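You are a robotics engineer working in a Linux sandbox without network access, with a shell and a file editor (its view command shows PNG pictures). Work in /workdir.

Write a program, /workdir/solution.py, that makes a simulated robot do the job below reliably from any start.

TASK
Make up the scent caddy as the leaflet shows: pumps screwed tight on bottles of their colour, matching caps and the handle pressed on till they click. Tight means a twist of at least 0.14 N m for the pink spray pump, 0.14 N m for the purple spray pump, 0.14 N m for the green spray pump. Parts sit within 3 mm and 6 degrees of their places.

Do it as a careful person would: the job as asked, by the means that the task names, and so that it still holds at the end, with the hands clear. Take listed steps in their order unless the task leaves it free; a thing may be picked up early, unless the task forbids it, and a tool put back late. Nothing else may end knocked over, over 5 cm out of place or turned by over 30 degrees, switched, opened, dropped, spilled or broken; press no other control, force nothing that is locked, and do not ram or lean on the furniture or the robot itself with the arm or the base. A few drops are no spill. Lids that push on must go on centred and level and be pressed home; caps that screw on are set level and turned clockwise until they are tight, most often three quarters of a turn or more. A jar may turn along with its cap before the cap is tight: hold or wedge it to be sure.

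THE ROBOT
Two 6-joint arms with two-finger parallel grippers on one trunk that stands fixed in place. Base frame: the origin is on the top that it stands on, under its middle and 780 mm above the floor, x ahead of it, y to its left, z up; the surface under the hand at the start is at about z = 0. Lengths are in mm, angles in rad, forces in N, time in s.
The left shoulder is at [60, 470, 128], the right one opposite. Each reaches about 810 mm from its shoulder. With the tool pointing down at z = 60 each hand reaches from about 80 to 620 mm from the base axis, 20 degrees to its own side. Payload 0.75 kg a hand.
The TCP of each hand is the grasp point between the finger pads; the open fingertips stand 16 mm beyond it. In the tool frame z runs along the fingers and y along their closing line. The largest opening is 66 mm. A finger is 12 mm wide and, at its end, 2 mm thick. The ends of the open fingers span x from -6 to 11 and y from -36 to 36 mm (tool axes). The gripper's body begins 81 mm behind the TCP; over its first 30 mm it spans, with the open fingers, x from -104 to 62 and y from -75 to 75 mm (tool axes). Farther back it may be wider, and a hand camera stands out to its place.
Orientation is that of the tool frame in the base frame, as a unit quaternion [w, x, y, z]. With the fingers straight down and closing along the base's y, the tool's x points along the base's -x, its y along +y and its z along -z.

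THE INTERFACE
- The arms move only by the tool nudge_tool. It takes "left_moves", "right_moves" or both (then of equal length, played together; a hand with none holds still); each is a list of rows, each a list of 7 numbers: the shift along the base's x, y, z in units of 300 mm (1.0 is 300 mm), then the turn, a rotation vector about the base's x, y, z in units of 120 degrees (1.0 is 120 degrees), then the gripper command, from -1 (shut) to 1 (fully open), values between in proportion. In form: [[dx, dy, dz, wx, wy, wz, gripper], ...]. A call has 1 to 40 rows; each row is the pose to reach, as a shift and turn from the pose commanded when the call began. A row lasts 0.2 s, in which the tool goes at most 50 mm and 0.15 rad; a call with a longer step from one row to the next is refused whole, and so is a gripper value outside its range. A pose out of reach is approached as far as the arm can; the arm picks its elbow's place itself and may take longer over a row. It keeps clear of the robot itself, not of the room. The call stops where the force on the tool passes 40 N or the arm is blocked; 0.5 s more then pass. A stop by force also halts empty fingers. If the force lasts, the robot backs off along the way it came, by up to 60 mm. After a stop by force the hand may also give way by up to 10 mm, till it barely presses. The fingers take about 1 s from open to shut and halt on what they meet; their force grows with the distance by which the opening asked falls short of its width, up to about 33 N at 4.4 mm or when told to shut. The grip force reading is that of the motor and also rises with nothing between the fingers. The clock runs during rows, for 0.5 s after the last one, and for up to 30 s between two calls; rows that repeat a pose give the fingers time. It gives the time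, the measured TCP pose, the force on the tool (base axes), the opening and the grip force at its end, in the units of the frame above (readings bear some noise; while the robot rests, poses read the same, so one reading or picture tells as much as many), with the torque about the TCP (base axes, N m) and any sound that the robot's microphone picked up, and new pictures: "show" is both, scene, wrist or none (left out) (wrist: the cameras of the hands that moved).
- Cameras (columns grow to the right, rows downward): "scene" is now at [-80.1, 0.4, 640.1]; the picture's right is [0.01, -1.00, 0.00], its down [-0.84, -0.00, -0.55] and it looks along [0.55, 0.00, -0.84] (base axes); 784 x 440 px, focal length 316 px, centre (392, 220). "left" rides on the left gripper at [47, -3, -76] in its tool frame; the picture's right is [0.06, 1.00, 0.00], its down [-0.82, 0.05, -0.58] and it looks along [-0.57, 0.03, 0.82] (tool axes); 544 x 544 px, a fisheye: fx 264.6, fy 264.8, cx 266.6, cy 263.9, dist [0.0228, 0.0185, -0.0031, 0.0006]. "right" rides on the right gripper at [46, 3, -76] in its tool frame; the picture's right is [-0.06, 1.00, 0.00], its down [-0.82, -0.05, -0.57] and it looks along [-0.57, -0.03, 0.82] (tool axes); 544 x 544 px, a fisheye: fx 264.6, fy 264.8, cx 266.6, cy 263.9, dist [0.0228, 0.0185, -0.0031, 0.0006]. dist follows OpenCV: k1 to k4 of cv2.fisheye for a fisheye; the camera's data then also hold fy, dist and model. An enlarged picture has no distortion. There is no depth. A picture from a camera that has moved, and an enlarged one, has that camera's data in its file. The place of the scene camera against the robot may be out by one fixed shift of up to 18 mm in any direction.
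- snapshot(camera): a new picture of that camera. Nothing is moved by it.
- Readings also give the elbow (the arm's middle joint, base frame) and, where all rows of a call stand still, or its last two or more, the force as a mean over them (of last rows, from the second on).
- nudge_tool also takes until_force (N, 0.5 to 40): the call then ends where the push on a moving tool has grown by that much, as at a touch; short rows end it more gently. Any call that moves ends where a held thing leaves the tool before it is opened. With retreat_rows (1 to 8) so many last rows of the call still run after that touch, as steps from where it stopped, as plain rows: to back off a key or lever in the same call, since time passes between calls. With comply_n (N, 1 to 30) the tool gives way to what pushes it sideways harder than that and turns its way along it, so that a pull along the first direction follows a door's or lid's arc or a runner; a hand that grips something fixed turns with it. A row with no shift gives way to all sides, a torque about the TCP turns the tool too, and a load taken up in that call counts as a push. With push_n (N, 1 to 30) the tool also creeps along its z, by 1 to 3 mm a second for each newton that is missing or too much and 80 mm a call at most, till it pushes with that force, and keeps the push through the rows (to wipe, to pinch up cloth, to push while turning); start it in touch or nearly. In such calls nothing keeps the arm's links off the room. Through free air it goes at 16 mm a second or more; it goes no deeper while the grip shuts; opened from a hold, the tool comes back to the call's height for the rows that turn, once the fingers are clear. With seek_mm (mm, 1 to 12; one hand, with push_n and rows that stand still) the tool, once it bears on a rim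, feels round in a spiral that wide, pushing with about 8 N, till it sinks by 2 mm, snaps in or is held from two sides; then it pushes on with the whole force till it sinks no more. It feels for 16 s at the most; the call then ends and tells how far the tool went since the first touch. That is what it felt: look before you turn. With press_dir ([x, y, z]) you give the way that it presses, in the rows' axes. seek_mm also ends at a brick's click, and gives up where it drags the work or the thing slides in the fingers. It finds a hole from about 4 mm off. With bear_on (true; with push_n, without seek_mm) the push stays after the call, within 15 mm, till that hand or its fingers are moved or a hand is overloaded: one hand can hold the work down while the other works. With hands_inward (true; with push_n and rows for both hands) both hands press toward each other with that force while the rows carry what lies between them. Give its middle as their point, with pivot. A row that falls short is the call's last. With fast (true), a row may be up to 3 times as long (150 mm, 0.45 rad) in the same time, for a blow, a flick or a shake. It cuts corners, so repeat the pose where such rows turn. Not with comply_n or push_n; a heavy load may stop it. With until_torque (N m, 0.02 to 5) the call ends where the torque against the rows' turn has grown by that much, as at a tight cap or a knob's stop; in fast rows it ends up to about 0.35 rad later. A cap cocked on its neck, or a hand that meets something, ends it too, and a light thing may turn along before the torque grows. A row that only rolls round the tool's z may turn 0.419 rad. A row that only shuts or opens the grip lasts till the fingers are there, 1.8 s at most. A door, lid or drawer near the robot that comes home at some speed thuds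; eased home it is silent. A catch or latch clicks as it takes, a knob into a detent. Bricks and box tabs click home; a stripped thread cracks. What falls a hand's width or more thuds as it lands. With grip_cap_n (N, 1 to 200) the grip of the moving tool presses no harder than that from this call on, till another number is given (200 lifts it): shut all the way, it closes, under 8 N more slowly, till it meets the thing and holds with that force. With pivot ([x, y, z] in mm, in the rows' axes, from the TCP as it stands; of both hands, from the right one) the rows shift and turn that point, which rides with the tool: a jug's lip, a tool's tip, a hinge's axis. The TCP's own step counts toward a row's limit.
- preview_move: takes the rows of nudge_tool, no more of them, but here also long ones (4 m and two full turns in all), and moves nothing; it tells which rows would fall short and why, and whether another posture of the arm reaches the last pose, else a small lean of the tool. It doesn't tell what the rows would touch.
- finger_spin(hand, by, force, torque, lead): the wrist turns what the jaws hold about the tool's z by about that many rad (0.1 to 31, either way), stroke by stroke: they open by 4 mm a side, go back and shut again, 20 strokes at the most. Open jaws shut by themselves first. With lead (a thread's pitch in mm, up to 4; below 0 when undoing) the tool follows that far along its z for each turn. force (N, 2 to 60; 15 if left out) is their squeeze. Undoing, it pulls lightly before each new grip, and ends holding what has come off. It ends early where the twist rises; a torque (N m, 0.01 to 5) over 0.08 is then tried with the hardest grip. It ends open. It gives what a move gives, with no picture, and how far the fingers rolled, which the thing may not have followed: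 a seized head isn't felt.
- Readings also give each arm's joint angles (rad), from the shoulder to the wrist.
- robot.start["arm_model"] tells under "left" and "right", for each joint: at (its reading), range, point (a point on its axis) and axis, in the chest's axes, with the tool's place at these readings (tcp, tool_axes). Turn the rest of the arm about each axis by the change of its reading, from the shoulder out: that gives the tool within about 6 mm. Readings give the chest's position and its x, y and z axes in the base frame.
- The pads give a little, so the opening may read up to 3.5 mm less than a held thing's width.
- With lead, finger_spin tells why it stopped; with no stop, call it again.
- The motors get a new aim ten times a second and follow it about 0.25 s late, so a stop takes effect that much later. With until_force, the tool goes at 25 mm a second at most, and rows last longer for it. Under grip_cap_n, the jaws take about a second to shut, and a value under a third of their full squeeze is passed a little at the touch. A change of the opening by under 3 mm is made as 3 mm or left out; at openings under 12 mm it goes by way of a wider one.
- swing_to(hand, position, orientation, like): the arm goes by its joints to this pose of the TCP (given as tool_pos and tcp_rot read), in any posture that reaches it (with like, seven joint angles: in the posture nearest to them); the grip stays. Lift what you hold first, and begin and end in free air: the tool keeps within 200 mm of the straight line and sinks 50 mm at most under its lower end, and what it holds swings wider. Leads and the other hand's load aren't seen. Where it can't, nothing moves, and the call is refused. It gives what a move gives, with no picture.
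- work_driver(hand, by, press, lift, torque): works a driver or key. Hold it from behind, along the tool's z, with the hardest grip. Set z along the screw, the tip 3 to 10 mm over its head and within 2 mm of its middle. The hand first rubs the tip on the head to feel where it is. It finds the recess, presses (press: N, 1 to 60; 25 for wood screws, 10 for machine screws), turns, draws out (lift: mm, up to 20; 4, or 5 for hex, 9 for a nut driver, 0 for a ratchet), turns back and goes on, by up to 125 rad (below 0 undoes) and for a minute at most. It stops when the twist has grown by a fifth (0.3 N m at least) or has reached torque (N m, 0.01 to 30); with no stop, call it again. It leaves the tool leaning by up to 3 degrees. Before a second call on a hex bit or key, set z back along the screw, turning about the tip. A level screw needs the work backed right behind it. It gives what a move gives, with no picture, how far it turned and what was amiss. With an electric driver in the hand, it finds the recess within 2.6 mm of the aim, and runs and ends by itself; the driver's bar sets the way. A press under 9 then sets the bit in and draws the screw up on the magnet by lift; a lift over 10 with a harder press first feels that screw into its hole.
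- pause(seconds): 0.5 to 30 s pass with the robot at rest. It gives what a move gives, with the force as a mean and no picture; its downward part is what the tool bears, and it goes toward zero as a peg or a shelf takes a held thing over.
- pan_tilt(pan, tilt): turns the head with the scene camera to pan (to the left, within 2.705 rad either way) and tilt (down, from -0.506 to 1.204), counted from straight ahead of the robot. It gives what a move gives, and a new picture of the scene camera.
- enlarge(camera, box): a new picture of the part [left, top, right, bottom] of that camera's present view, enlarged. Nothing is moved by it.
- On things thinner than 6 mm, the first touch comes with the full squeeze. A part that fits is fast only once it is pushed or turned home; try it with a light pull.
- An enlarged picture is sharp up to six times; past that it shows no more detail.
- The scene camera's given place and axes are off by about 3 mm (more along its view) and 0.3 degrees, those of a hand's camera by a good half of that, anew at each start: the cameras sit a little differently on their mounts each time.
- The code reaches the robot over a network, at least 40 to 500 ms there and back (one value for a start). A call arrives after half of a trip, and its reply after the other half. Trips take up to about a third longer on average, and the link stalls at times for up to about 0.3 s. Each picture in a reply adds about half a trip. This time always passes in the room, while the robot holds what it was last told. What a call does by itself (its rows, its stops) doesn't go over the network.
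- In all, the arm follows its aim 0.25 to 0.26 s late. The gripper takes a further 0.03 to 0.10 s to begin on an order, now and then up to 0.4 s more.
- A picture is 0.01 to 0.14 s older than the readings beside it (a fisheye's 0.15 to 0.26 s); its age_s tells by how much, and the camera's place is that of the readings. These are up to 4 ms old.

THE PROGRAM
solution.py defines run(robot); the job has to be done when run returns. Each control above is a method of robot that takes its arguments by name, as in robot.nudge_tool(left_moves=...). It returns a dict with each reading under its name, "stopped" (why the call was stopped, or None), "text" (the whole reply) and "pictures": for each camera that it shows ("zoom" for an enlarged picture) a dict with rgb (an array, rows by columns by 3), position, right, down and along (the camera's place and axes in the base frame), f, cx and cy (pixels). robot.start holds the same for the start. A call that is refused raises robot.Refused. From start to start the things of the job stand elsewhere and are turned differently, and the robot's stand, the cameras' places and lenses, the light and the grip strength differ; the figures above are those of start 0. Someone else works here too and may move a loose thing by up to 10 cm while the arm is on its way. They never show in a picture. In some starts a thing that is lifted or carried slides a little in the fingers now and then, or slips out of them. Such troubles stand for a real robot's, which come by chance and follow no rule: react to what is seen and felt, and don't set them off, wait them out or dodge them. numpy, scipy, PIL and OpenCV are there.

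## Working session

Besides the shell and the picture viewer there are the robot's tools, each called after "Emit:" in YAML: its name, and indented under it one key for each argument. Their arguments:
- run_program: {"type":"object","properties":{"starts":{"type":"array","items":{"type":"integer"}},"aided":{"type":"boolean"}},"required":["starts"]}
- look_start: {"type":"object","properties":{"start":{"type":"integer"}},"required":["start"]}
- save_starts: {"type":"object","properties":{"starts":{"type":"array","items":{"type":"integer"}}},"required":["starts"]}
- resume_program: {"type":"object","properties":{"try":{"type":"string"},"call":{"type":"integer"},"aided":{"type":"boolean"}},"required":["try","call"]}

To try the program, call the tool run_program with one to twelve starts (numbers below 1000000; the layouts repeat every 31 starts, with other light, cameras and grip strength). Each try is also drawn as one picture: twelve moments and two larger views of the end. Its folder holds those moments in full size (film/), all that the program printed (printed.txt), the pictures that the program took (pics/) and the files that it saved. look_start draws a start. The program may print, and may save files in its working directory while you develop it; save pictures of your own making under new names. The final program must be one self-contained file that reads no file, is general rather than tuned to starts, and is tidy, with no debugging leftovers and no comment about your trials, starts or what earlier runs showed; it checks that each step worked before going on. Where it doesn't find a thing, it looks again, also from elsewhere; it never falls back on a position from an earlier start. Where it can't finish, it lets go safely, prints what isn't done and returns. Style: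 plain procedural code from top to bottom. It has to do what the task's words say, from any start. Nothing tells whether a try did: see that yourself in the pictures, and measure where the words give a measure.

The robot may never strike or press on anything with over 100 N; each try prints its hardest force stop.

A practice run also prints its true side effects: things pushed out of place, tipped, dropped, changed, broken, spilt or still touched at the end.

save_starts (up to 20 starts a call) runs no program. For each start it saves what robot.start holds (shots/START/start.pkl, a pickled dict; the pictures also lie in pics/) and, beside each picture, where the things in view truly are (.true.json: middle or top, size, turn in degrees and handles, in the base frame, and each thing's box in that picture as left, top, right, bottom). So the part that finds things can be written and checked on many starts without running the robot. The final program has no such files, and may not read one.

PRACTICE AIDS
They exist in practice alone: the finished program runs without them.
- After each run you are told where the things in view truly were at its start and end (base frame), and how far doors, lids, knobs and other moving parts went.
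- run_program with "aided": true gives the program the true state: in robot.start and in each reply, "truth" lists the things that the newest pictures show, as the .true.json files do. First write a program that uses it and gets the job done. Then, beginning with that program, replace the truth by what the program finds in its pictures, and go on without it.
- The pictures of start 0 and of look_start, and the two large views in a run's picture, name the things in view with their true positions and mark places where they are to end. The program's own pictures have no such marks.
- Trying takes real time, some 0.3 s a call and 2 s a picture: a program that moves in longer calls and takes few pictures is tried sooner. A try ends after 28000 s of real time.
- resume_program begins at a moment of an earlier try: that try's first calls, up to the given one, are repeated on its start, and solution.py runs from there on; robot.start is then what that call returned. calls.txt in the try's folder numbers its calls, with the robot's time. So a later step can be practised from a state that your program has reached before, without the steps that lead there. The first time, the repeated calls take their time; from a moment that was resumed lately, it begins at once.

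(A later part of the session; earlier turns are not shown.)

```bash
cd /workdir && cat dev/parts/00_head.py dev/parts/10_shapes.py dev/parts/20_vision.py
```

```text
"""Makes up the scent caddy: bottles, pumps, caps and handle, in the leaflet's order.

All things are found and followed by fitting their shapes to the edges in the cameras' pictures.
Lengths are in mm; a pose is a 4 x 4 matrix in the base frame.
"""
import functools
import itertools

import cv2
import numpy as np
from scipy.spatial import ConvexHull
from scipy.spatial.transform import Rotation

X, Y, Z = np.eye(3)

# The leaflet: where each colour goes along the holder, and the order of the parts.
POCKETS = {"pink": 62.0, "purple": 0.0, "green": -62.0}
PARTS = ["green bottle", "purple bottle", "pink bottle", "pink pump", "purple pump", "green pump",
         "pink cap", "purple cap", "green cap", "handle"]
TIGHT = 0.23         # twist in N m beyond the wrist's friction: the 0.14 asked for, and a margin

# The things' sizes and colours.
BOARD = np.array([320.0, 740.0])
TOP = 9.0            # the board's top
RACK = 85.0          # the rack's top
PEG = 101.0          # the handle's pegs from the holder's middle
BODY = 80.0          # a bottle's shoulder above its foot
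SCREWED = 81.5       # a tight collar above the bottle's foot
PITCH = 3.0          # of the bottles' thread
TUBE = 66.0          # the dip tube below the collar
CAP = 26.0           # the height of a cap
GRIP = 143.0         # the handle's grip above its sockets
ANCHOR = {"bottle": (0, 0, 85), "pump": (0, 0, 8), "cap": (0, 0, 13), "handle": (0, PEG, 10)}   # points that show
HUES = {"green": (100, 32), "purple": (277, 38), "pink": (340, 25)}   # middle and half width
WOOD = np.array([212.0, 165.0, 108.0])

# The robot.
JOINTS = [0, 1, 3, 4, 5, 6]                          # those of the seven readings that move
STIFFNESS = np.array([43, 265, 227, 10, 37, 10.4])   # of the joints, in N m per rad
STAND = np.array([10, 10, 3, 0.004, 0.004, 0.008])   # how far an arm may stand off, as seen from the head
SEAT = np.array([2, 2, 2, 0.005, 0.005, 0.005])      # how far a hand camera may sit off; both in mm and rad
WRIST = 200.0        # from the wrist to the TCP
STRETCH = 594.0      # the farthest that the wrist is sent from the shoulder
OPENING = 66.0       # of the fingers, at the most
FINGER = [(-5, 0, 16), (9, 0, 16), (-5, 3, 16), (9, 3, 16), (-28, 0, -55), (28, 0, -55),
          (-28, 30, -48), (28, 30, -48), (-20, 30, -81), (20, 30, -81), (-20, 0, -81), (20, 0, -81)]

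# How far a thing may be from where it is expected, in mm and degrees.
LOOSE = [4, 4, 0.3, 0.3, 0.3, 6]    # at rest
SLIP = [3, 1.5, 3, 1.5, 5, 2]       # in the hand, in the tool's axes
PLACED = [2, 2, 3, 3, 3, 4]         # just let go

# Handling.
SPARE = 22.0         # by how much the fingers open beyond what they take
LIFT = {"bottle": 65, "pump": 100, "cap": 55, "handle": 50}   # room needed above a grasp
STAGES = {           # heights above its place at which a part is checked, and how far off it may be there
    "bottle": [(52, 6), (36, 2.5), (17, 9), (-2, 9)],
    "pump": [(100, 6), (81, 2.5), (60, 9), (36, 9), (15, 2.5), (4, 9), (-2, 9)],
    "cap": [(45, 6), (29, 2), (13, 9), (5, 9), (-1, 9)],
    "handle": [(38, 6), (22, 2), (7, 9), (-1, 9)],
    "aside": [(25, 9), (10, 9), (-1, 9)]}


# ---------------------------------------------------------------- poses

def pose(position=(0, 0, 0), rotation=None):
    T = np.eye(4)
    T[:3, 3] = position
    if rotation is not None:
        T[:3, :3] = rotation
    return T


def spin(vector):
    return cv2.Rodrigues(np.array(vector, float))[0]


def turn(axis, degrees):
    return spin(axis * np.radians(degrees))


def rotvec(R):
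    return Rotation.from_matrix(R[:3, :3]).as_rotvec()


def inv(T):
    return pose(-T[:3, :3].T @ T[:3, 3], T[:3, :3].T)


def apply(T, points):
    return np.asarray(points, float) @ T[:3, :3].T + T[:3, 3]


def raised(T, rise):
    return pose(T[:3, 3] + Z * rise, T[:3, :3])


def stepped(T, step):
    """T shifted by step[:3] and turned about its own origin by step[3:]."""
    return pose(T[:3, 3] + step[:3], spin(step[3:]) @ T[:3, :3])


def gap(A, B):
    """The step that leads from B to A."""
    return np.r_[A[:3, 3] - B[:3, 3], rotvec(A[:3, :3] @ B[:3, :3].T)]


def lean(T):
    return np.degrees(np.arccos(np.clip(T[2, 2], -1, 1)))


def heading(T):
    return np.degrees(np.arctan2(T[1, 0] - T[0, 1], T[0, 0] + T[1, 1]))


def unit(v):
    return v / np.maximum(np.linalg.norm(v, axis=-1, keepdims=True), 1e-12)


def angle_about(axis, a, b):
    """The turn about the axis that takes a toward b."""
    return np.arctan2(axis @ np.cross(a, b), a @ b - (axis @ a) * (axis @ b))


# ---------------------------------------------------------------- shapes

def solid(points, kind):
    """A convex piece of one colour, with its faces and edges."""
    points = np.asarray(points, float)
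    hull = ConvexHull(points)
    faces = hull.equations
    edges = []
    for f, neighbours in enumerate(hull.neighbors):
        for k, g in enumerate(neighbours):
            if g > f and faces[f, :3] @ faces[g, :3] < 0.99999:
                a, b = points[np.delete(hull.simplices[f], k)]
                cuts = np.linspace(a, b, int(np.linalg.norm(b - a) / 15) + 2)
                edges += [np.r_[p, q, faces[f], faces[g]] for p, q in zip(cuts, cuts[1:])]
    centre = (points.min(0) + points.max(0)) / 2
    edges = np.array(edges)
    return {"kind": kind, "points": np.unique(np.vstack([edges[:, :3], edges[:, 3:6]]), axis=0), "edges": edges,
            "faces": np.unique(np.round(faces, 4), axis=0), "centre": centre,
            "radius": np.linalg.norm(points - centre, axis=1).max()}


def block(centre, size, radius=0.0, all_round=True):
    """Corner points of a box with rounded edges (only the upright ones unless all_round)."""
    signs = np.array([[x, y, z] for x in (-1, 1) for y in (-1, 1) for z in (-1, 1)])
    if not radius:
        return centre + signs * np.array(size) / 2
    quarter = np.radians([0, 22.5, 45, 67.5, 90])
    rises = np.radians([0, 30, 60, 90]) if all_round else [0]
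    corner = np.array([[np.cos(a) * np.cos(b), np.sin(a) * np.cos(b), np.sin(b)]
                       for a in quarter for b in rises]) * radius
    core = np.array(size) / 2 - radius * np.array([1, 1, all_round])
    return (centre + signs[:, None] * (core + corner)).reshape(-1, 3)


def lathe(profile, at=(0, 0), sides=28):
    """Points of a body turned about z from (radius, height) pairs."""
    a = np.arange(sides) * 2 * np.pi / sides
    return np.vstack([np.c_[at[0] + r * np.cos(a), at[1] + r * np.sin(a), np.full(sides, z)]
                      for r, z in profile])


def rod(a, b, radius, sides=14):
    a, b = np.array(a, float), np.array(b, float)
    R = Rotation.align_vectors([b - a], [[0, 0, 1]])[0].as_matrix()
    return apply(pose(a, R), lathe([(radius, 0), (radius, np.linalg.norm(b - a))], sides=sides))


def board_shape():
    """The board with its jig, rack and holder; the origin is on the table under the holder."""
    pieces = [solid(block((10, 0, 4.5), (320, 740, 9)), "wood"),
              solid(block((0, 0, 24.5), (52, 222, 29), 8, False), "white"),
              solid(block((50, -245, 81), (40, 190, 8)), "brown")]
    for s in (-1, 1):
        pieces += [solid(block((50, -245 + 89 * s, 43), (40, 12, 68)), "brown"),
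                   solid(block((0, 117.5 * s, 16), (36, 12, 14)), "brown"),
                   solid(block((32.5, 80 * s, 16), (12, 40, 14)), "brown"),
                   solid(block((-32.5, 80 * s, 16), (12, 40, 14)), "brown"),
                   solid(lathe([(3.5, 39), (3.5, 49), (1.5, 52)], (0, PEG * s), 12), "white")]
    return pieces + [solid(block((0, y, 39), (38, 50, 0.1)), "pocket") for y in POCKETS.values()]


def room_shape():
    """The table, and the space round the board that is left to other things, in the board's axes."""
    boxes = [((0, 0, -20), (700, 1100, 40)), ((245, 0, 135), (100, 1000, 270)),
             ((50, 520, 70), (300, 100, 140)), ((50, -520, 70), (300, 100, 140))]
    return [solid(block(centre, size), "room") for centre, size in boxes]


def bottle_shape(colour):
    """Origin in the middle of the foot, label toward -x."""
    return [solid(block((0, 0, BODY / 2), (33.6, 45.8, BODY), 4), colour),
            solid(lathe([(8.8, BODY), (8.8, 95)]), colour),
            solid(block((-16.9, 0, 51.9), (0.2, 34.5, 36.3)), "label")]


def pump_shape(colour):
    """Origin in the middle of the collar's lower rim."""
    return [solid(lathe([(13.3, 0), (13.3, 15), (13.0, 18)]), colour),
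            solid(lathe([(9, 18), (9, 25)]), colour),
            solid(lathe([(6.8, 25), (6.8, 37.8)]), "white"),
            solid(lathe([(1.7, -TUBE), (1.7, 0)], sides=10), "tube")]


def cap_shape(colour):
    """Origin in the middle of the rim."""
    return [solid(lathe([(11.6, 0), (11.6, 24.6), (10.2, 26)]), colour)]


def handle_shape():
    """Origin midway between the mouths of the two sockets."""
    pieces = [solid(block((0, 0, GRIP), (16, 80, 14), 3), "grey")]
    for s in (-1, 1):
        bend = [(0, s * (PEG - 22 + 22 * np.sin(a)), GRIP - 22 + 22 * np.cos(a))
                for a in np.radians([0, 30, 60, 90])]
        line = [(0, 40 * s, GRIP)] + bend + [(0, PEG * s, 21)]
        pieces += [solid(rod(a, b, 5), "grey") for a, b in zip(line, line[1:])]
        pieces.append(solid(lathe([(7.7, 0), (7.7, 15), (5, 21)], (0, PEG * s), 20), "grey"))
    return pieces


@functools.cache
def hand_shape(width):
    """Rail, motor, both camera mounts and the fingers at this opening, in tool axes."""
    boxes = [((0, 0, -96), (58, 152, 32)), ((-4, 0, -165), (64, 60, 110)),
             ((-66, 0, -122), (80, 48, 58)), ((46, 0, -88), (34, 26, 22))]
    pieces = [solid(block(centre, size), "hand") for centre, size in boxes]
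    return pieces + [solid([(x, s * (width / 2 + y), z) for x, y, z in FINGER], "hand") for s in (-1, 1)]


@functools.cache
def shape(name):
    """The pieces of a thing, such as "board" or "pink pump"."""
    *colour, kind = name.split()
    return {"board": board_shape, "bottle": bottle_shape, "pump": pump_shape, "cap": cap_shape,
            "handle": handle_shape, "room": room_shape}[kind](*colour)


def kind_of(name):
    return name.split()[-1]


# ---------------------------------------------------------------- pictures

def camera_pose(picture):
    axes = np.array([picture["right"], picture["down"], picture["along"]], float).T
    return pose(picture["position"], Rotation.from_matrix(axes).as_matrix())


def project(picture, points):
    """Array coordinates of points that are given in the camera's axes."""
    centre = np.array([picture["cx"], picture["cy"]]) - 0.5
    focal = np.array([picture["f"], picture.get("fy", picture["f"])])
    if "dist" not in picture:
        return centre + focal * points[..., :2] / np.maximum(points[..., 2:], 1e-3)
    r = np.maximum(np.hypot(points[..., 0], points[..., 1]), 1e-9)
    a = np.arctan2(r, points[..., 2])
    bent = a * np.polyval([*picture["dist"][::-1], 1], np.minimum(a, 1.5) ** 2)
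    return centre + focal * points[..., :2] * (bent / r)[..., None]


def sight_lines(picture, pixels):
    """Unit vectors in the camera's axes through the given array coordinates."""
    centre = np.array([picture["cx"], picture["cy"]]) - 0.5
    flat = (np.asarray(pixels, float) - centre) / [picture["f"], picture.get("fy", picture["f"])]
    if "dist" not in picture:
        return unit(np.concatenate([flat, np.ones_like(flat[..., :1])], -1))
    bent = a = np.linalg.norm(flat, axis=-1, keepdims=True)
    for _ in range(6):
        a = bent / np.polyval([*picture["dist"][::-1], 1], a ** 2)
    return np.concatenate([unit(flat) * np.sin(a), np.cos(a)], -1)


def in_view(picture, pixels, margin=2):
    height, width = picture["rgb"].shape[:2]
    u, v = pixels[..., 0], pixels[..., 1]
    inside = (u > margin) & (v > margin) & (u < width - 1 - margin) & (v < height - 1 - margin)
    if "dist" in picture:
        inside &= np.hypot(u - picture["cx"], v - picture["cy"]) < 1.06 * picture["f"]
        inside &= v < picture["cy"] + 0.72 * picture["f"]
    return inside


def sample(image, pixels):
    grid = np.ascontiguousarray(pixels.reshape(len(pixels), -1, 2), np.float32)
    values = cv2.remap(image, grid, None, cv2.INTER_LINEAR, borderMode=cv2.BORDER_REPLICATE)
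    return values.reshape(pixels.shape[:-1] + image.shape[2:])


def ramp(values, zero, one):
    return np.clip((values - zero) / (one - zero), 0, 1)


def prepare(picture):
    """Adds hue, saturation and brightness, with the light evened out on the board's wood."""
    rgb = cv2.GaussianBlur(np.asarray(picture["rgb"], np.float32), (0, 0), 0.7)
    hue, sat, val = cv2.split(cv2.cvtColor(rgb, cv2.COLOR_RGB2HSV))
    wood = (abs(hue - 34) < 14) & (sat > 0.25) & (sat < 0.75) & (val > 70)
    if wood.mean() > 0.01:
        rgb = rgb * (WOOD / np.median(rgb[wood], axis=0)).astype(np.float32)
    picture.update(even=rgb, hsv=cv2.split(cv2.cvtColor(rgb, cv2.COLOR_RGB2HSV)), maps={})
    return picture


def likeness(picture, kind):
    """How much each pixel looks like a piece of this kind."""
    if kind not in picture["maps"]:
        hue, sat, val = picture["hsv"]
        if kind in HUES:
            middle, width = HUES[kind]
            off = abs((hue - middle + 180) % 360 - 180)
            like = ramp(off, width + 7, width - 7) * ramp(sat * val / (val + 10), 0.12, 0.26) * ramp(val, 12, 28)
            vivid = like * sat * val
            like = np.minimum(like, ramp(vivid / (cv2.dilate(vivid, np.ones((7, 7))) + 1), 0.2, 0.6))
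        elif kind == "wood":
            like = ramp(abs(hue - 33), 16, 8) * ramp(sat, 0.2, 0.35) * ramp(val, 70, 110)
        elif kind == "brown":
            like = ramp(abs(hue - 18), 13, 8) * ramp(sat, 0.25, 0.4) * ramp(val, 25, 45)
        elif kind in ("white", "label", "tube"):
            like = ramp(sat, 0.42, 0.16) * ramp(val, 60, 100)
        elif kind == "grey":
            like = ramp(sat, 0.45, 0.25) * ramp(val, 190, 140)
        else:
            like = -2.5 * np.log(val + 20)
        picture["maps"][kind] = like.astype(np.float32)
    return picture["maps"][kind]


# ---------------------------------------------------------------- fitting shapes to pictures

def first_hits(eye, rays, placed):
    """For each ray from the eye the index of the first piece that it meets, or -1."""
    nearest, which = np.full(len(rays), np.inf), np.full(len(rays), -1)
    for i, (piece, T) in enumerate(placed):
        to_centre = apply(T, piece["centre"]) - eye
        along = rays @ to_centre
        near = np.flatnonzero(to_centre @ to_centre - np.maximum(along, 0) ** 2 < piece["radius"] ** 2)
        if not len(near) or to_centre @ to_centre < 20 ** 2:
            continue
        faces = piece["faces"]
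        height = faces[:, :3] @ apply(inv(T), eye) + faces[:, 3]
        slope = rays[near] @ T[:3, :3] @ faces[:, :3].T
        t = -height / np.where(abs(slope) < 1e-9, 1e-9, slope)
        enter = np.where(slope < 0, t, -np.inf).max(1)
        leave = np.where(slope >= 0, t, np.inf).min(1)
        hit = (enter < leave) & (enter > 0) & (enter < nearest[near])
        nearest[near[hit]], which[near[hit]] = enter[hit], i
    return which


def chain(names, poses):
    """The product of poses, given by name or outright."""
    T = np.eye(4)
    for name in names:
        T = T @ (poses[name] if isinstance(name, str) else name)
    return T


def outline(picture, camera, bodies, poses, spacing):
    """Visible outline points of the bodies, each with its place in the picture and its normal."""
    eye, placed, owner, found = camera[:3, 3], [], [], []
    for b, (pieces, names) in enumerate(bodies.values()):
        T = chain(names, poses)
        local = apply(inv(T), eye)
        for piece in pieces:
            placed.append((piece, T))
            owner.append(b)
            e = piece["edges"]
            e = e[(e[:, 6:9] @ local + e[:, 9] > 0) != (e[:, 10:13] @ local + e[:, 13] > 0)]
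            if piece["kind"] == "hand" or not len(e):
                continue
            length = np.linalg.norm(unit(e[:, :3] - local) - unit(e[:, 3:6] - local), axis=1) * picture["f"]
            ends = np.cumsum(length)
            step = max(spacing * (2.5 if piece["kind"] == "wood" else 1), ends[-1] / 400)
            marks = np.arange(step / 2, ends[-1], step)
            k = np.searchsorted(ends, marks)
            e, share = e[k], ((ends[k] - marks) / length[k])[:, None]
            points = e[:, :3] * share + e[:, 3:6] * (1 - share)
            out = unit(np.cross(e[:, 3:6] - e[:, :3], points - local))
            out *= np.sign(np.sum(out * (points - piece["centre"]), 1, keepdims=True))
            found.append(np.c_[points, apply(T, points), out @ T[:3, :3].T,
                               unit(e[:, 3:6] - e[:, :3]) @ T[:3, :3].T, np.full(len(e), len(placed) - 1)])
    found = np.vstack(found)
    found = found[in_view(picture, project(picture, apply(inv(camera), found[:, 3:6])))]
    rays, out, index = unit(found[:, 3:6] - eye), found[:, 6:9] / picture["f"], found[:, 12].astype(int)
    kinds = np.array([piece["kind"] for piece, _ in placed] + [""])
    hits = first_hits(eye, unit(np.vstack([rays - out, rays + out, rays + 4 * out, rays - 4 * out])), placed)
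    inner, outer, beyond, within = hits.reshape(4, -1)
    kind = kinds[index]
    keep = (inner == index) & (kinds[outer] != kind) & (kinds[beyond] != kind)
    keep &= (kinds[outer] != "hand") & (kinds[beyond] != "hand") & (kinds[within] != "hand")
    keep &= (kind != "wood") | (outer < 0)
    keep &= (kind != "pocket") | (kinds[outer] == "white")
    keep &= (kind != "white") | (kinds[outer] != "pocket")
    found, index = found[keep], index[keep]
    seen = apply(inv(camera), found[:, 3:6])
    pixels = project(picture, seen)
    tangent = unit(project(picture, seen + 0.05 * found[:, 9:12] @ camera[:3, :3]) - pixels)
    normal = tangent[:, ::-1] * [1, -1]
    outward = project(picture, seen + 0.05 * found[:, 6:9] @ camera[:3, :3]) - pixels
    normal *= np.sign(np.sum(normal * outward, 1, keepdims=True))
    return {"local": found[:, :3], "pixels": pixels, "normal": normal, "kind": kinds[index],
            "body": np.array(owner)[index]}


def find_edges(picture, marks, reach):
    """How far out along each normal the piece's colour ends, and how clear that is."""
    step = max(0.5, reach / 24)
    span = max(3, int(round(2 / step)))
    count = int(reach / step) + span + 1
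    offsets = np.arange(-count, count + 1) * step
    lines = marks["pixels"][:, None] + marks["normal"][:, None] * offsets[:, None]
    like = np.zeros(lines.shape[:2], np.float32)
    for kind in set(marks["kind"]):
        like[marks["kind"] == kind] = sample(likeness(picture, kind), lines[marks["kind"] == kind])
    kernel = np.r_[np.ones(span), 0, -np.ones(span)][None] / span
    drop = np.minimum(cv2.filter2D(like, -1, kernel, borderType=cv2.BORDER_REPLICATE), 1)
    colours = sample(picture["even"], lines)
    if reach <= 6:
        change = cv2.filter2D(np.log(colours + 20), -1, kernel, borderType=cv2.BORDER_REPLICATE)
        drop = np.maximum(drop, np.minimum(np.linalg.norm(change, axis=2), 0.35) * (drop > -0.2))
    drop *= in_view(picture, lines, 1) * (abs(offsets) <= reach)
    best = np.argmax(drop * (1 - 0.4 * abs(offsets) / reach), 1)
    rows = np.arange(len(best))
    offset, clear = offsets[best], ramp(drop[rows, best], 0.15, 0.5)
    if reach <= 6:
        slope = np.sum(np.gradient(colours, axis=1) ** 2, -1)
        for _ in range(3):
            weight = slope ** 1.5 * np.exp(-((offsets - offset[:, None]) / 1.6) ** 2) + 1e-12
            offset = weight @ offsets / weight.sum(1)
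    return offset, clear


def fit(views, bodies, poses, slack, reaches):
    """Moves the poses named in slack till the bodies' outlines lie on the views' edges.

    views: (picture, chain of its camera); bodies: (pieces, chain) by name; slack: for each pose that
    may move its six standard deviations, in mm and degrees. Gives the poses, their covariance and,
    for each body, the number of outline points and the share of them that lie on an edge.
    """
    prior, poses, names = poses, dict(poses), list(slack)
    scale = np.concatenate([np.r_[slack[n][:3], np.radians(slack[n][3:])] for n in names])

    def misfit(trial, matches):
        rest = []
        for (picture, camera), marks in zip(views, matches):
            back = inv(chain(camera, trial))
            T = np.array([back @ chain(links, trial) for _, links in bodies.values()])[marks["body"]]
            seen = np.einsum("nij,nj->ni", T[:, :3, :3], marks["local"]) + T[:, :3, 3]
            rest.append(np.sum((project(picture, seen) - marks["pixels"]) * marks["normal"], 1) - marks["offset"])
        return np.concatenate(rest)

    def moved(step):
        return {**poses, **{n: stepped(poses[n], step[6 * i:6 * i + 6]) for i, n in enumerate(names)}}

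    for reach in reaches:
        matches = []
        for picture, camera in views:
            marks = outline(picture, chain(camera, poses), bodies, poses, 5 if reach > 8 else 3)
            marks["offset"], marks["clear"] = np.zeros((2, len(marks["kind"])))
            if len(marks["kind"]):
                marks["offset"], marks["clear"] = find_edges(picture, marks, reach)
            matches.append(marks)
        clear = np.concatenate([marks["clear"] for marks in matches])
        rest = misfit(poses, matches)
        slopes = np.array([misfit(moved(s * 1e-3), matches) - rest for s in np.diag(scale)]).T * 1e3
        drift = np.concatenate([gap(poses[n], prior[n]) for n in names]) / scale
        step = np.zeros(len(scale))
        for width in np.geomspace(reach, max(0.7, reach / 6), 8):
            weight = clear / (1 + ((rest + slopes @ step) / width) ** 2) ** 2 / max(1.5, reach / 2) ** 2
            weighted = slopes.T * weight
            step = -np.linalg.solve(weighted @ slopes + np.eye(len(scale)), weighted @ rest + drift)
        poses = moved(step * scale)
    good = (abs(rest + slopes @ step) < 1.5) & (clear > 0.3)
    body = np.concatenate([marks["body"] for marks in matches])
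    points = np.bincount(body, minlength=len(bodies))
    spread = np.linalg.inv(weighted @ slopes + np.eye(len(scale))) * np.outer(scale, scale)
    share = np.bincount(body, good, len(bodies)) / np.maximum(points, 1)
    return {"poses": poses, "covariance": spread,
            "points": dict(zip(bodies, points)), "share": dict(zip(bodies, share))}
```

```bash
cd /workdir && cat dev/parts/30_arms.py dev/parts/40_motion.py dev/parts/50_looking.py 
```

```text
# ---------------------------------------------------------------- the arms

def new_arm(start, name):
    model = start["arm_model"][name]
    chest = pose(start["chest position"], np.array(start["chest axes"]).T)
    arm = {"name": name, "at": np.array(model["at"])[JOINTS], "range": np.array(model["range"])[JOINTS],
           "points": apply(chest, np.array(model["point"])[JOINTS]),
           "axes": unit(np.array(model["axis"])[JOINTS] @ chest[:3, :3].T),
           "tcp": chest @ pose(model["tcp"], Rotation.from_matrix(np.array(model["tool_axes"]).T).as_matrix()),
           "errors": np.zeros(24), "doubt": np.eye(24), "rest": np.zeros(6), "grip": 1.0, "holds": None}
    take_readings(arm, start)
    arm["sent"] = forward(arm, arm["q"] + trailing(arm, arm["q"])[0])[0]
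    arm["mount"] = inv(arm["read"]) @ camera_pose(start["pictures"][name])
    return arm


def take_readings(arm, reply):
    name = arm["name"]
    arm["read"] = pose(reply[name + "_tool_pos"], Rotation.from_quat(np.roll(reply[name + "_tcp_rot"], -1)).as_matrix())
    arm["q"] = np.array(reply[name + "_joint angles"])[JOINTS]
    arm["width"] = reply[name + "_width"]
    arm["force"] = np.array(reply[name + "_force"])
    arm["moment"] = np.array(reply[name + "_moment"])


def forward(arm, q):
    """The tool's pose at these joint angles, and its Jacobian."""
    T, axes, points = np.eye(4), [], []
    for change, axis, point in zip(q - arm["at"], arm["axes"], arm["points"]):
        axes.append(T[:3, :3] @ axis)
        points.append(apply(T, point))
        T = T @ pose(point, spin(axis * change)) @ pose(-point)
    T = T @ arm["tcp"]
    return T, np.c_[np.cross(axes, T[:3, 3] - np.array(points)), axes].T


def stretch(arm, T):
    """How far from the shoulder the wrist is with the tool at T."""
    return np.linalg.norm(apply(T, -WRIST * Z) - arm["points"][1] - arm["errors"][12:15] * STAND[:3])


def inverse(arm, T):
    """Joint angles for the pose, with the elbow up and the wrist bent as at the start."""
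    axes, (shoulder, elbow, wrist) = arm["axes"], arm["points"][[1, 2, 4]]
    aim, upper, fore = apply(T, -WRIST * Z) - shoulder, elbow - shoulder, wrist - elbow
    bend = (aim @ aim - upper @ upper - fore @ fore) / (2 * np.linalg.norm(upper) * np.linalg.norm(fore))
    d = np.zeros(6)
    d[0] = angle_about(axes[0], wrist - shoulder, aim)
    d[2] = np.arccos(np.clip(bend, -1, 1)) - angle_about(axes[2], upper, fore)
    d[1] = angle_about(axes[1], upper + spin(axes[2] * d[2]) @ fore, aim @ spin(axes[0] * d[0]))
    R = (spin(axes[0] * d[0]) @ spin(axes[1] * d[1]) @ spin(axes[2] * d[2])).T @ T[:3, :3] @ arm["tcp"][:3, :3].T
    d[3] = angle_about(axes[3], axes[5], R @ axes[5])
    d[4] = angle_about(axes[4], axes[5], R @ axes[5] @ spin(axes[3] * d[3]))
    d[5] = angle_about(axes[5], axes[4], R @ axes[4] @ spin(axes[3] * d[3]) @ spin(axes[4] * d[4]))
    return (arm["at"] + d + np.pi) % (2 * np.pi) - np.pi


def reachable(arm, T):
    if stretch(arm, T) > STRETCH:
        return False
    q = inverse(arm, T)
    return np.all((q > arm["range"][:, 0] + 0.12) & (q < arm["range"][:, 1] - 0.12)) and q[4] > 0.3


def error_terms(arm, q):
    """How the 24 unknowns of an arm move its tool: joint zeros, sag, the stand, the camera's seat."""
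    T, J = forward(arm, q)
    stand, seat = np.eye(6), np.kron(np.eye(2), T[:3, :3])
    stand[:3, 3:] = np.cross(np.eye(3), T[:3, 3] - arm["points"][1]).T
    return np.hstack([J * [0.01, 0.015, 0.015, 0.04, 0.04, 0.06], J * J[2] * 3e-5, stand * STAND, seat * SEAT])


def correction(arm, q):
    return error_terms(arm, q)[:, :18] @ arm["errors"][:18] + arm["rest"]


def tool_pose(arm):
    """Where the tool truly is, as far as the pictures have shown."""
    return stepped(arm["read"], correction(arm, arm["q"]))


def eye_seat(arm):
    """The hand camera's pose in the tool's axes."""
    return stepped(np.eye(4), arm["errors"][18:] * SEAT) @ arm["mount"]


def learn(arm, seen, covariance):
    """Takes a tool pose that was measured in a picture into the arm's error model."""
    camera = seen @ eye_seat(arm)
    A, P = error_terms(arm, arm["q"]), arm["doubt"]
    noise = covariance + np.diag([0.4] * 3 + [0.002] * 3) ** 2
    gain = P @ A.T @ np.linalg.inv(A @ P @ A.T + noise)
    arm["errors"] = arm["errors"] + gain @ (gap(camera @ inv(arm["mount"]), arm["read"]) - A @ arm["errors"])
    arm["doubt"] = P - gain @ A @ P + 1e-4 * np.eye(24)
    arm["rest"] = np.zeros(6)
    arm["rest"] = gap(camera @ inv(eye_seat(arm)), arm["read"]) - correction(arm, arm["q"])


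def call(job, control, **arguments):
    reply = getattr(job["robot"], control)(**arguments)
    if "left_tool_pos" in reply:
        for arm in job["arms"].values():
            take_readings(arm, reply)
    job["clicks"] += any(sound in str(reply.get("heard")) for sound in ("snap", "click"))
    return reply


def trailing(arm, q):
    """How far the command has to lie above each joint's angle for its weight, and the play round that."""
    reach = np.linalg.norm((apply(forward(arm, q)[0], -WRIST * Z) - arm["points"][1])[:2])
    return np.array([0, -37e-6 * reach, -0.013, 0, 0, 0]), np.array([5, 0.036 * reach, 8, 4, 5, 5]) * 1e-3


def relaxed(arm, margin):
    """The command nearest to the last one that lies within so many times the joints' play."""
    sag, play = trailing(arm, arm["q"])
    lag = np.clip(inverse(arm, arm["sent"]) - arm["q"] - sag, -margin * play, margin * play)
    return forward(arm, arm["q"] + sag + lag)[0]


def nudge(job, arm, commands, **options):
    """Sends the tool through these poses, a row each."""
    rows = [np.r_[step[:3] / 300, np.degrees(step[3:]) / 120, arm["grip"]].tolist()
            for step in (gap(T, arm["sent"]) for T in commands)]
    reply = call(job, "nudge_tool", **{arm["name"] + "_moves": rows}, **options)
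    arm["sent"] = commands[-1]
    if "now the measured one" in reply["text"]:
        arm["sent"] = arm["read"]
    elif reply["stopped"]:
        arm["sent"] = relaxed(arm, 0)
    return reply


def glide(job, arm, command, count):
    """Moves the command itself evenly to this pose, and waits there."""
    step = gap(command, arm["sent"])
    return nudge(job, arm, [stepped(arm["sent"], step * min(row / count, 1)) for row in range(1, count + 4)])


def follow(job, arm, path, pace=28.0):
    """Plays a path of true tool poses that begins where the tool is.

    The rows ease in and out, and each joint's command leads by its sag and its friction.
    """
    steps = np.array([gap(b, a) for a, b in zip(path, path[1:])])
    lengths = np.maximum(np.linalg.norm(steps[:, :3], axis=1) / pace, np.linalg.norm(steps[:, 3:], axis=1) / 0.1)
    ends = np.r_[0, np.cumsum(lengths + 1e-6)]
    count = int(ends[-1]) + 3
    speeds = np.minimum(np.minimum(np.arange(count) + 1, count - np.arange(count)), 3.0)
    joints = []
    for mark in np.r_[1e-9, np.cumsum(speeds) / speeds.sum() * ends[-1]]:
        i = min(np.searchsorted(ends, mark), len(steps)) - 1
        T = stepped(path[i], steps[i] * (mark - ends[i]) / (ends[i + 1] - ends[i]))
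        joints.append(inverse(arm, stepped(T, -correction(arm, inverse(arm, T)))))
    lag, commands = inverse(arm, arm["sent"]) - joints[0], []
    sag, play = trailing(arm, joints[0])
    lead = np.clip(lag - sag, -play, play)
    excess = lag - sag - lead
    for last, q in zip(joints, joints[1:] + joints[-1:]):
        sag, play = trailing(arm, q)
        lead = np.clip(lead + np.clip(3 * (q - last), -0.015, 0.015), -play, play)
        commands.append(forward(arm, q + sag + lead + excess)[0])
    return all(not nudge(job, arm, commands[first:first + 28])["stopped"]
               for first in range(0, len(commands), 28))


def move_to(job, arm, target, pace=10.0):
    return follow(job, arm, [tool_pose(arm), target], pace)


# ---------------------------------------------------------------- moving without touching

def placed(pieces, T):
    """Pieces at a pose: their points, face normals, face offsets and bounds."""
    result = []
    for piece in pieces:
        points, normals = apply(T, piece["points"]), piece["faces"][:, :3] @ T[:3, :3].T
        result.append((points, normals, piece["faces"][:, 3] - normals @ T[:3, 3], points.min(0), points.max(0)))
    return result


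def obstacles(job, *left_out):
    poses = {**job["poses"], "room": job["poses"]["board"]} if job["poses"] else {}
    return [piece for name, T in poses.items() if name not in left_out for piece in placed(shape(name), T)]


def clearance(moving, fixed, least=25.0):
    """The smallest gap between two lists of placed pieces, counted up to least."""
    low, high = np.reshape([piece[3:] for piece in fixed], (-1, 2, 3)).transpose(1, 0, 2)
    for points, normals, offsets, a, b in moving:
        apart = np.maximum(low - b, a - high).max(1)
        for i in np.flatnonzero(apart < least):
            within = (points @ fixed[i][1].T + fixed[i][2]).max(1).min()
            around = (fixed[i][0] @ normals.T + offsets).max(1).min()
            least = min(least, max(apart[i], min(within, around)))
    return least


def load(arm, T):
    """The hand and what it holds, with the tool at T."""
    held = placed(shape(arm["holds"]), T @ arm["in_hand"]) if arm["holds"] else []
    return placed(hand_shape(round(arm["width"])), T) + held


def topped(arm, T, height):
    """T raised to the height, or as far as the arm reaches."""
    for rise in np.arange(height - T[2, 3], 0, -10):
        if reachable(arm, raised(T, rise)):
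            return raised(T, rise)
    return T


def sweep(arm, A, B, count):
    """Poses from A to B along which all joints turn evenly."""
    return [forward(arm, q)[0] for q in np.linspace(inverse(arm, A), inverse(arm, B), count)]


def rise_by(job, arm, rise):
    here = tool_pose(arm)
    return move_to(job, arm, topped(arm, here, here[2, 3] + rise))


def travel(job, arm, target):
    """Goes up, across at the lowest height that is clear, and down to the target."""
    here, fixed, routes = tool_pose(arm), obstacles(job), []
    for height in range(int(min(here[2, 3], target[2, 3])), 400, 20):
        across = sweep(arm, topped(arm, here, height), topped(arm, target, height), 25)
        routes.append((min(clearance(load(arm, T), fixed) for T in across), -height, across))
        if routes[-1][0] >= 25:
            break
    arm["sent"] = relaxed(arm, 1.5)
    return follow(job, arm, [here, *max(routes, key=lambda route: route[:2])[2], target])


def hand_axes(yaw, tilt):
    """Fingers down, closing along y at yaw 0; with a tilt above 0 the camera is on the lower side."""
    return turn(Z, yaw) @ turn(Y, -tilt) @ np.diag([-1.0, 1.0, -1.0])


def park(job, arm):
    """Takes the hand to its own side, out of the other arm's way and out of the head's view."""
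    target = pose(arm["points"][1] * [1, 0.85, 0] + [170, 0, 320], hand_axes(0, 0))
    if np.linalg.norm(gap(target, tool_pose(arm))[:3]) > 40:
        travel(job, arm, target)


def set_jaws(job, arm, width, **options):
    """Opens or shuts the fingers to this width in mm."""
    arm["grip"] = float(np.clip(width / OPENING * 2 - 1, -1, 1))
    for _ in range(4):
        before = arm["width"]
        nudge(job, arm, [arm["sent"]] * 4, **options)
        if abs(arm["width"] - width) < 2 or abs(arm["width"] - before) < 0.5:
            break


# ---------------------------------------------------------------- looking

def world(job):
    """All known bodies with their chains of poses, and these poses."""
    bodies = {name: (shape(name), [name]) for name in job["poses"]}
    poses = {**job["poses"], "head": job["head"], "slip": np.eye(4)}
    for side, arm in job["arms"].items():
        poses[side] = tool_pose(arm)
        bodies[side] = (hand_shape(round(arm["width"])), [side])
        if arm["holds"]:
            bodies[arm["holds"]] = (shape(arm["holds"]), [side, "slip", arm["in_hand"]])
    return bodies, poses


def close_up(job, point, width):
    """An enlarged picture of the scene camera, about this many mm wide at the point."""
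    picture, seen = job["scene"], apply(inv(job["head"]), point)
    size = np.array(picture["rgb"].shape[1::-1])
    half = size / 2 * np.clip(width * picture["f"] / seen[2] / size[0], 1 / 6, 1)
    middle = np.clip(project(picture, seen), half, size - half)
    reply = call(job, "enlarge", camera="scene", box=np.r_[middle - half, middle + half].round().tolist())
    return prepare(reply["pictures"]["zoom"])


def look(job, arm, loose=None, spot=None, reaches=(20, 12, 6, 3, 3)):
    """Measures the hand, what it holds and the loose things with the hand's camera.

    loose gives by name how far each may be off. With a spot, a close-up of it from the head is a
    second view. Tells whether all were seen.
    """
    side, loose = arm["name"], loose or {}
    arm["picture"] = prepare(call(job, "snapshot", camera=side)["pictures"][side])
    arm["read"] = camera_pose(arm["picture"]) @ inv(arm["mount"])
    bodies, poses = world(job)
    terms = error_terms(arm, arm["q"])
    doubt = np.sqrt(np.diag(terms @ arm["doubt"] @ terms.T))
    views = [(arm["picture"], [side, eye_seat(arm)])]
    slack = {side: np.r_[doubt[:3] + 1.5, np.degrees(doubt[3:]) + 0.4], **loose}
    watched = list(loose)
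    if arm["holds"]:
        slack["slip"] = SLIP
        watched.append(arm["holds"])
    if spot is not None:
        views.append((close_up(job, spot, 280), ["head"]))
        slack["head"] = [1, 1, 1, 0.05, 0.05, 0.05]
    fits = [fit(views, bodies, poses, slack, reaches)]
    if fits[0]["points"]["board"] > 100 or not watched:
        watched.append("board")
    if min(fits[0]["share"][name] for name in watched) < 0.6:
        wider = {name: 3 * np.array(amounts) for name, amounts in slack.items()}
        fits.append(fit(views, bodies, poses, wider, (60, 40, 28, 20, 12, 6, 3, 3)))
    result = max(fits, key=lambda result: sum(result["share"][name] for name in watched) + 0.1 * (result is fits[0]))
    if min(result["share"][name] for name in watched) < 0.4:
        return False
    learn(arm, result["poses"][side], result["covariance"][:6, :6])
    job["poses"].update({name: result["poses"][name] for name in loose})
    if arm["holds"]:
        arm["in_hand"] = result["poses"]["slip"] @ arm["in_hand"]
    return True
```

```bash
cd /workdir && cat dev/parts/55_finding.py dev/parts/60_planning.py
```

```text
# ---------------------------------------------------------------- finding things

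def wooden_rectangle(picture, camera):
    """The pose at which the board's top best covers the wood in the picture."""
    grid = np.stack(np.meshgrid(np.arange(0, 800, 5), np.arange(-700, 700, 5), [TOP], indexing="ij"), -1)[:, :, 0]
    pixels = project(picture, apply(inv(camera), grid))
    wood = sample(likeness(picture, "wood"), pixels) * in_view(picture, pixels) - 0.4
    around, options = np.mgrid[-425:430:5, -425:430:5].transpose(1, 2, 0), []
    for yaw in range(-90, 90, 3):
        inside = np.all(abs(around @ turn(Z, yaw)[:2, :2]) < BOARD / 2, -1)
        scores = cv2.filter2D(wood, -1, inside.astype(float), borderType=cv2.BORDER_CONSTANT)
        options.append((scores.max(), yaw, grid.reshape(-1, 3)[scores.argmax()].tolist()))
    _, yaw, middle = max(options)
    return pose(middle, turn(Z, yaw))


def find_board(job, pan, tilt):
    """Turns the head and measures its camera and the board against each other; tells whether that worked."""
    job["scene"] = prepare(call(job, "pan_tilt", pan=pan, tilt=tilt)["pictures"]["scene"])
    job["head"] = camera_pose(job["scene"])
    top, fits = wooden_rectangle(job["scene"], job["head"]), []
    bodies = {"board": (shape("board"), ["board"])}
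    slack = {"head": [0.1, 0.1, 12, 0.4, 0.4, 0.1], "board": [15, 15, 0.01, 0.01, 0.01, 3]}
    for yaw in (0, 180):
        poses = {"head": job["head"], "board": top @ pose(rotation=turn(Z, yaw)) @ pose([-10, 0, -TOP])}
        fits.append(fit([(job["scene"], ["head"])], bodies, poses, slack, (12, 8, 5, 3, 3)))
    poses = max(fits, key=lambda result: result["share"]["board"])["poses"]
    views = [(close_up(job, apply(poses["board"], [10, y, 30]), 500), ["head"]) for y in (-200, 200)]
    result = fit(views, bodies, poses, slack, (12, 6, 3, 3))
    if result["share"]["board"] < 0.55:
        return False
    shift = result["poses"]["board"] @ inv(job["poses"].get("board", np.eye(4)))
    job["poses"].update({name: shift @ T for name, T in job["poses"].items()}, board=result["poses"]["board"])
    job["head"] = result["poses"]["head"]
    return True


def stances(name):
    """The ways in which the thing rests on the board, or a pump in the rack; upright comes first."""
    leans = {"bottle": [(X, 90), (X, -90), (Y, 90), (Y, -90)], "handle": [(Y, 90)]}.get(kind_of(name), [(X, 90)])
    points = np.vstack([piece["points"] for piece in shape(name)])
    fallen = [pose(rotation=turn(axis, angle)) for axis, angle in leans]
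    return [pose(Z * (RACK if kind_of(name) == "pump" else TOP)),
            *(raised(T, TOP - apply(T, points)[:, 2].min()) for T in fallen)]


def without_known(job, name, picture, camera):
    """The picture with the other coloured things that are known blanked out."""
    colour = shape(name)[0]["kind"]
    free = np.ones(picture["rgb"].shape[:2], np.uint8)
    for other, T in job["poses"].items():
        for piece in shape(other):
            if other != name and piece["kind"] in HUES:
                corners = project(picture, apply(inv(camera) @ T, piece["points"]))
                cv2.fillConvexPoly(free, cv2.convexHull(corners.round().astype(np.int32)), 0)
    like = likeness(picture, colour) * cv2.erode(free, np.ones((3, 3)))
    return {**picture, "maps": {**picture["maps"], colour: like}}


def contrast(picture, camera, name, T, shifts):
    """For each shift of the thing and each point of its outline, how well its colour ends there."""
    marks = outline(picture, camera, {name: (shape(name), [T])}, {}, 4)
    pixels = project(picture, apply(inv(camera), apply(T, marks["local"])[:, None] + shifts))
    result = np.zeros(pixels.shape[:2])
    for kind in set(marks["kind"]):
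        rows, like = marks["kind"] == kind, likeness(picture, kind)
        side = 2 * marks["normal"][rows, None]
        result[rows] = sample(like, pixels[rows] - side) - sample(like, pixels[rows] + side)
    return result.T


def candidates(job, name, picture, camera, stance):
    """Poses of the thing in this stance that suit the picture, the best first."""
    like, board = likeness(picture, shape(name)[0]["kind"]), job["poses"]["board"]
    anchor = apply(stance, ANCHOR[kind_of(name)])
    grid = apply(board, np.stack(np.meshgrid(np.arange(-260, 200, 3), np.arange(-490, 490, 3), [anchor[2]]), -1))
    pixels = project(picture, apply(inv(camera), grid))
    spots = grid[(sample(like - cv2.blur(like, (81, 81)), pixels) > 0.35) & in_view(picture, pixels)]
    size = max(np.linalg.norm((apply(stance, piece["points"]) - anchor)[:, :2], axis=1).max() for piece in shape(name))
    yaws = np.linspace(0, 360, 1 if size < 14 else int(0.6 * size), endpoint=False)
    cells, found = np.round(spots[:, :2] / 120), []
    for cell in np.unique(cells, axis=0):
        group = spots[np.all(cells == cell, 1)]
        middle = group.mean(0)
        for yaw in yaws:
            T = pose(middle, board[:3, :3] @ turn(Z, yaw)) @ pose(-anchor) @ stance
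            scores = np.sum(contrast(picture, camera, name, T, group - middle) - 0.25, 1)
            found.append((scores.max(), pose(group[scores.argmax()] - middle) @ T))
    best = []
    for score, T in sorted(found, key=lambda option: -option[0]):
        apart = all(np.linalg.norm(gap(T, other) / [20, 20, 20, 0.5, 0.5, 0.5]) > 1 for other in best)
        if score > 0 and len(best) < 3 and apart:
            best.append(T)
    return [grounded(job, name, T, camera) for T in best]


def grounded(job, name, T, camera):
    """A pose at the board's height, slid down the line of sight to the table if it is beside the board."""
    middle = apply(T, shape(name)[0]["centre"])
    if np.all(abs(apply(inv(job["poses"]["board"]), middle)[:2] - [10, 0]) < BOARD / 2 + 2):
        return T
    ray = middle - camera[:3, 3]
    return pose(-ray * TOP / ray[2]) @ T


def cap_end(picture, camera, T):
    """A cap's pose or its reverse, and how surely its closed end shows: that is evenly lit."""
    reverse = T @ pose([0, 0, CAP], turn(X, 180))
    open_in_view, closed_in_view = (T, reverse) if apply(inv(T), camera[:3, 3])[2] < CAP / 2 else (reverse, T)
    disc = project(picture, apply(inv(camera) @ open_in_view, lathe([(3, 0), (5, 0), (7, 0)])))
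    even = ramp(np.std(np.log(sample(picture["even"], disc).sum(1) + 30)), 0.04, 0.01)
    return closed_in_view if even > 0.3 else open_in_view, even


def confirm(job, name, options, view=None):
    """Fits each pose to the view, or to a close-up of it, and keeps the best if it is good enough."""
    best, views = (0, None), []
    for T in options:
        middle = apply(T, Z * GRIP / 2 if name == "handle" else shape(name)[0]["centre"])
        if not views or np.linalg.norm(middle - views[-1][0]) > 40:
            picture, camera = view or (close_up(job, middle, 450 if name == "handle" else 280), job["head"])
            views.append((middle, without_known(job, name, picture, camera), camera))
        _, picture, camera = views[-1]
        bodies, poses = world(job)
        bodies[name], poses[name] = (shape(name), [name]), T
        result = fit([(picture, [camera])], bodies, poses, {name: [5, 5, 0.3, 0.3, 0.3, 10]}, (16, 10, 6, 3, 3))
        T, share = result["poses"][name], result["share"][name]
        clear = contrast(picture, camera, name, T, np.zeros((1, 3)))[0]
        T, even = cap_end(picture, camera, T) if kind_of(name) == "cap" else (T, 0)
        score = np.sum(clear + share + even - 0.8)
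        if len(clear) > 20 and share > 0.5 and clear.mean() > 0.25 and score > best[0]:
            best = (score, T)
    if best[1] is not None:
        job["poses"][name] = best[1]
    return best[1] is not None


def search(job, name, picture, camera, close):
    """Looks for the thing all over one picture: upright first, then fallen."""
    blanked, ways = without_known(job, name, picture, camera), stances(name)
    for group in [ways] if kind_of(name) == "cap" else [ways[:1], ways[1:]]:
        options = [T for stance in group for T in candidates(job, name, blanked, camera, stance)]
        if confirm(job, name, options, (picture, camera) if close else None):
            return True
    return False


def survey(job):
    """Parks the hands, checks the board and the loose parts from the head, and finds what has moved."""
    poses, view = job["poses"], None
    for arm in job["arms"].values():
        park(job, arm)
    if poses:
        view = close_up(job, apply(poses["board"], 40 * Z), 1100)
        result = fit([(view, ["head"])], *world(job), {"head": [2, 2, 0.3, 0.02, 0.02, 0.1]}, (6, 3, 3))
        job["head"] = result["poses"]["head"]
    if not poses or result["share"]["board"] < 0.55:
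        if not any(find_board(job, pan, tilt) for pan, tilt in ((0, 0.95), (0, 0.8), (0.3, 0.95), (-0.3, 0.95))):
            raise RuntimeError("the board with the holder was not found")
        view = close_up(job, apply(poses["board"], 40 * Z), 1100)
    for name in [name for name in PARTS if name not in job["fitted"]]:
        known = [poses.pop(name)] if name in poses else []
        if known and contrast(view, job["head"], name, known[0], np.zeros((1, 3))).mean() > 0.45:
            poses[name] = known[0]
        elif not confirm(job, name, known):
            search(job, name, view, job["head"], False)


def search_by_hand(job, arm, name):
    """Looks for the thing in the last picture of this hand's camera."""
    job["poses"].pop(name, None)
    return search(job, name, arm["picture"], tool_pose(arm) @ eye_seat(arm), True)


def look_around(job, name):
    """Looks for the thing with each hand's camera from a few places over the board."""
    for arm in job["arms"].values():
        side = np.sign(arm["points"][1][1])
        for x, y, yaw in ((-110, 330, 0), (-110, 90, 0), (40, 330, 70), (0, 170, 70)):
            target = job["poses"]["board"] @ pose([x, side * y, 215], hand_axes(-side * yaw, 0))
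            there = reachable(arm, target) and travel(job, arm, target)
            if there and look(job, arm) and search_by_hand(job, arm, name):
                return
        park(job, arm)
    raise RuntimeError(f"the {name} was not found")


# ---------------------------------------------------------------- choosing a grasp

def seat(name):
    """The thing on which this part belongs, and its pose in that thing's axes."""
    colour, kind = name.split()[0], kind_of(name)
    if kind == "bottle":
        return "board", pose([0, POCKETS[colour], 13])
    if kind == "handle":
        return "board", pose(39 * Z)
    return (f"{colour} bottle", pose(90 * Z)) if kind == "pump" else (f"{colour} pump", pose(18 * Z))


def grasps(name):
    """Ways to take a thing: the tool's pose in its axes, the width held, and a cost."""
    spots = {"bottle": [((0, 0, 62), yaw, 12, 33.6 if yaw % 180 else 45.8, 0 if yaw % 180 else 2)
                        for yaw in (0, 90, 180, 270)],
             "pump": [((0, 0, 12), 0, 5, 26.6, 0)],
             "cap": [((0, 0, 16), 0, 6, 23.2, 0), ((0, 0, 12), 0, 5, 23.2, 3)],
             "handle": [((0, 0, GRIP), 90, 11, 16, 0), ((0, PEG, 95), 0, 4, 10, 8), ((0, -PEG, 95), 0, 4, 10, 8)]}
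    return [(pose(point, hand_axes(yaw, tilt)) @ pose([-2.5, 0, tips - 16]), width, cost)
            for point, yaw, tips, width, cost in spots[kind_of(name)]
            for tilt in (0, 20, 33, 45, 70, 90, 135, -20, -33, -45, -70, -90, -135)]


def twins(T, kind="round"):
    """The poses in which a thing of this kind is just the same as at T."""
    return [T @ pose(rotation=turn(Z, angle)) for angle in range(0, 360, {"bottle": 360, "handle": 180}.get(kind, 15))]


def strain(arm, T, rise):
    """How awkward it is for the arm to work between T and a height above it."""
    top = raised(T, rise)
    if abs(T[2, 1]) > 0.2 or T[2, 2] > -0.55 or not (reachable(arm, T) and reachable(arm, top)):
        return np.inf
    q, slant = inverse(arm, T), ((180 - lean(T)) / 64) ** 2 + 0.5 * (T[2, 0] > 0.1) + 20 * T[2, 1] ** 2
    return (max(0, stretch(arm, top) - 520) / 45) ** 2 + q[3] ** 2 + 3 * max(0, 0.9 - q[4]) + (q[5] / 2.5) ** 2 + slant


def crowding(T, opening, fixed):
    """How close the hand comes to other things on its way down to T."""
    hands = [placed(hand_shape(round(min(opening, OPENING))), raised(T, rise)) for rise in (0, 20)]
    body = clearance([piece for hand in hands for piece in hand[:-2]], fixed, 18)
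    fingers = clearance([piece for hand in hands for piece in hand[-2:]], fixed, 5)
    return np.inf if body < 4 or fingers < 0 else ((18 - body) / 7) ** 2 + ((5 - fingers) / 4) ** 2


def easiest(arm, tools, opening, rise, fixed):
    """The cost of the best of these tool poses, and that pose."""
    best = (np.inf, None)
    for cost, tool in sorted(((strain(arm, T, rise), T) for T in tools), key=lambda option: option[0]):
        if cost >= best[0]:
            break
        cost += crowding(tool, opening, fixed)
        if cost < best[0]:
            best = (cost, tool)
    return best


def ways(job, name, T, among=None):
    """For each grasp and arm that works on the thing at T, the cost and the tool's pose."""
    fixed, alike, found = obstacles(job, name), twins(T, kind_of(name)), {}
    for index, (grasp, width, cost) in enumerate(grasps(name)):
        for side, arm in job["arms"].items():
            if among is None or (index, side) in among:
                effort, tool = easiest(arm, [twin @ grasp for twin in alike], width + SPARE, LIFT[kind_of(name)], fixed)
                if tool is not None:
                    found[index, side] = (effort + cost / 2, tool)
    return found


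def shared_way(first, second):
    return min(((first[key][0] + second[key][0], key) for key in first if key in second), default=(np.inf, None))


def resting_places(job, name, near):
    """Free poses on the board, close to this point, in which the thing can be put down."""
    board = job["poses"]["board"]
    fixed = [piece for piece in obstacles(job, name) if piece[4][2] > TOP + 2]
    spots = apply(board, [(x, y, 0) for x in (-95, -30, 110) for y in (-290, -230, -170, 170, 230, 290)])
    spots = sorted(spots, key=lambda spot: np.linalg.norm(spot - near))
    middle, places = shape(name)[0]["centre"], []
    for stance in stances(name)[kind_of(name) == "pump":]:
        centred = pose(-apply(stance, middle) * [1, 1, 0]) @ stance
        for yaw in range(0, 360, 360 if kind_of(name) == "cap" and lean(stance) < 1 else 30):
            tries = (pose(spot, turn(Z, yaw)) @ centred for spot in spots)
            places += itertools.islice((T for T in tries if clearance(placed(shape(name), T), fixed) >= 25), 4)
    return places


def plan_carry(job, name):
    """The arm and grasp for bringing the part to its place, or first to a stop from which that works."""
    start, (base, offset) = job["poses"][name], seat(name)
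    taking, setting = ways(job, name, start), ways(job, name, job["poses"][base] @ offset)
    (cost, key), stop = shared_way(taking, setting), None
    for place in resting_places(job, name, start[:3, 3]) if cost > 14 else []:
        there = ways(job, name, place, {*taking, *setting})
        first, second = shared_way(taking, there), shared_way(there, setting)
        if first[0] + second[0] < cost:
            cost, key, stop = first[0] + second[0], first[1], place
    if key is None:
        raise RuntimeError(f"the {name} can't be taken as it lies")
    return {"arm": job["arms"][key[1]], "hold": inv(start) @ taking[key][1], "width": grasps(name)[key[0]][1],
            "stop": stop}


def easiest_arm(job, name, spot, holds, opening):
    """The arm and the tool's pose for work on a fitted part, by the first of these poses round the spot that suits."""
    fixed = obstacles(job, name)
    for hold in holds:
        tools = [T @ hold for T in twins(pose(spot))]
        options = [(*easiest(arm, tools, opening, 30, fixed), arm) for arm in job["arms"].values()]
        _, tool, arm = min(options, key=lambda option: option[0])
        if tool is not None:
            park(job, job["arms"]["left" if arm["name"] == "right" else "right"])
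            return arm, tool
    raise RuntimeError(f"the {name} is out of reach")
```

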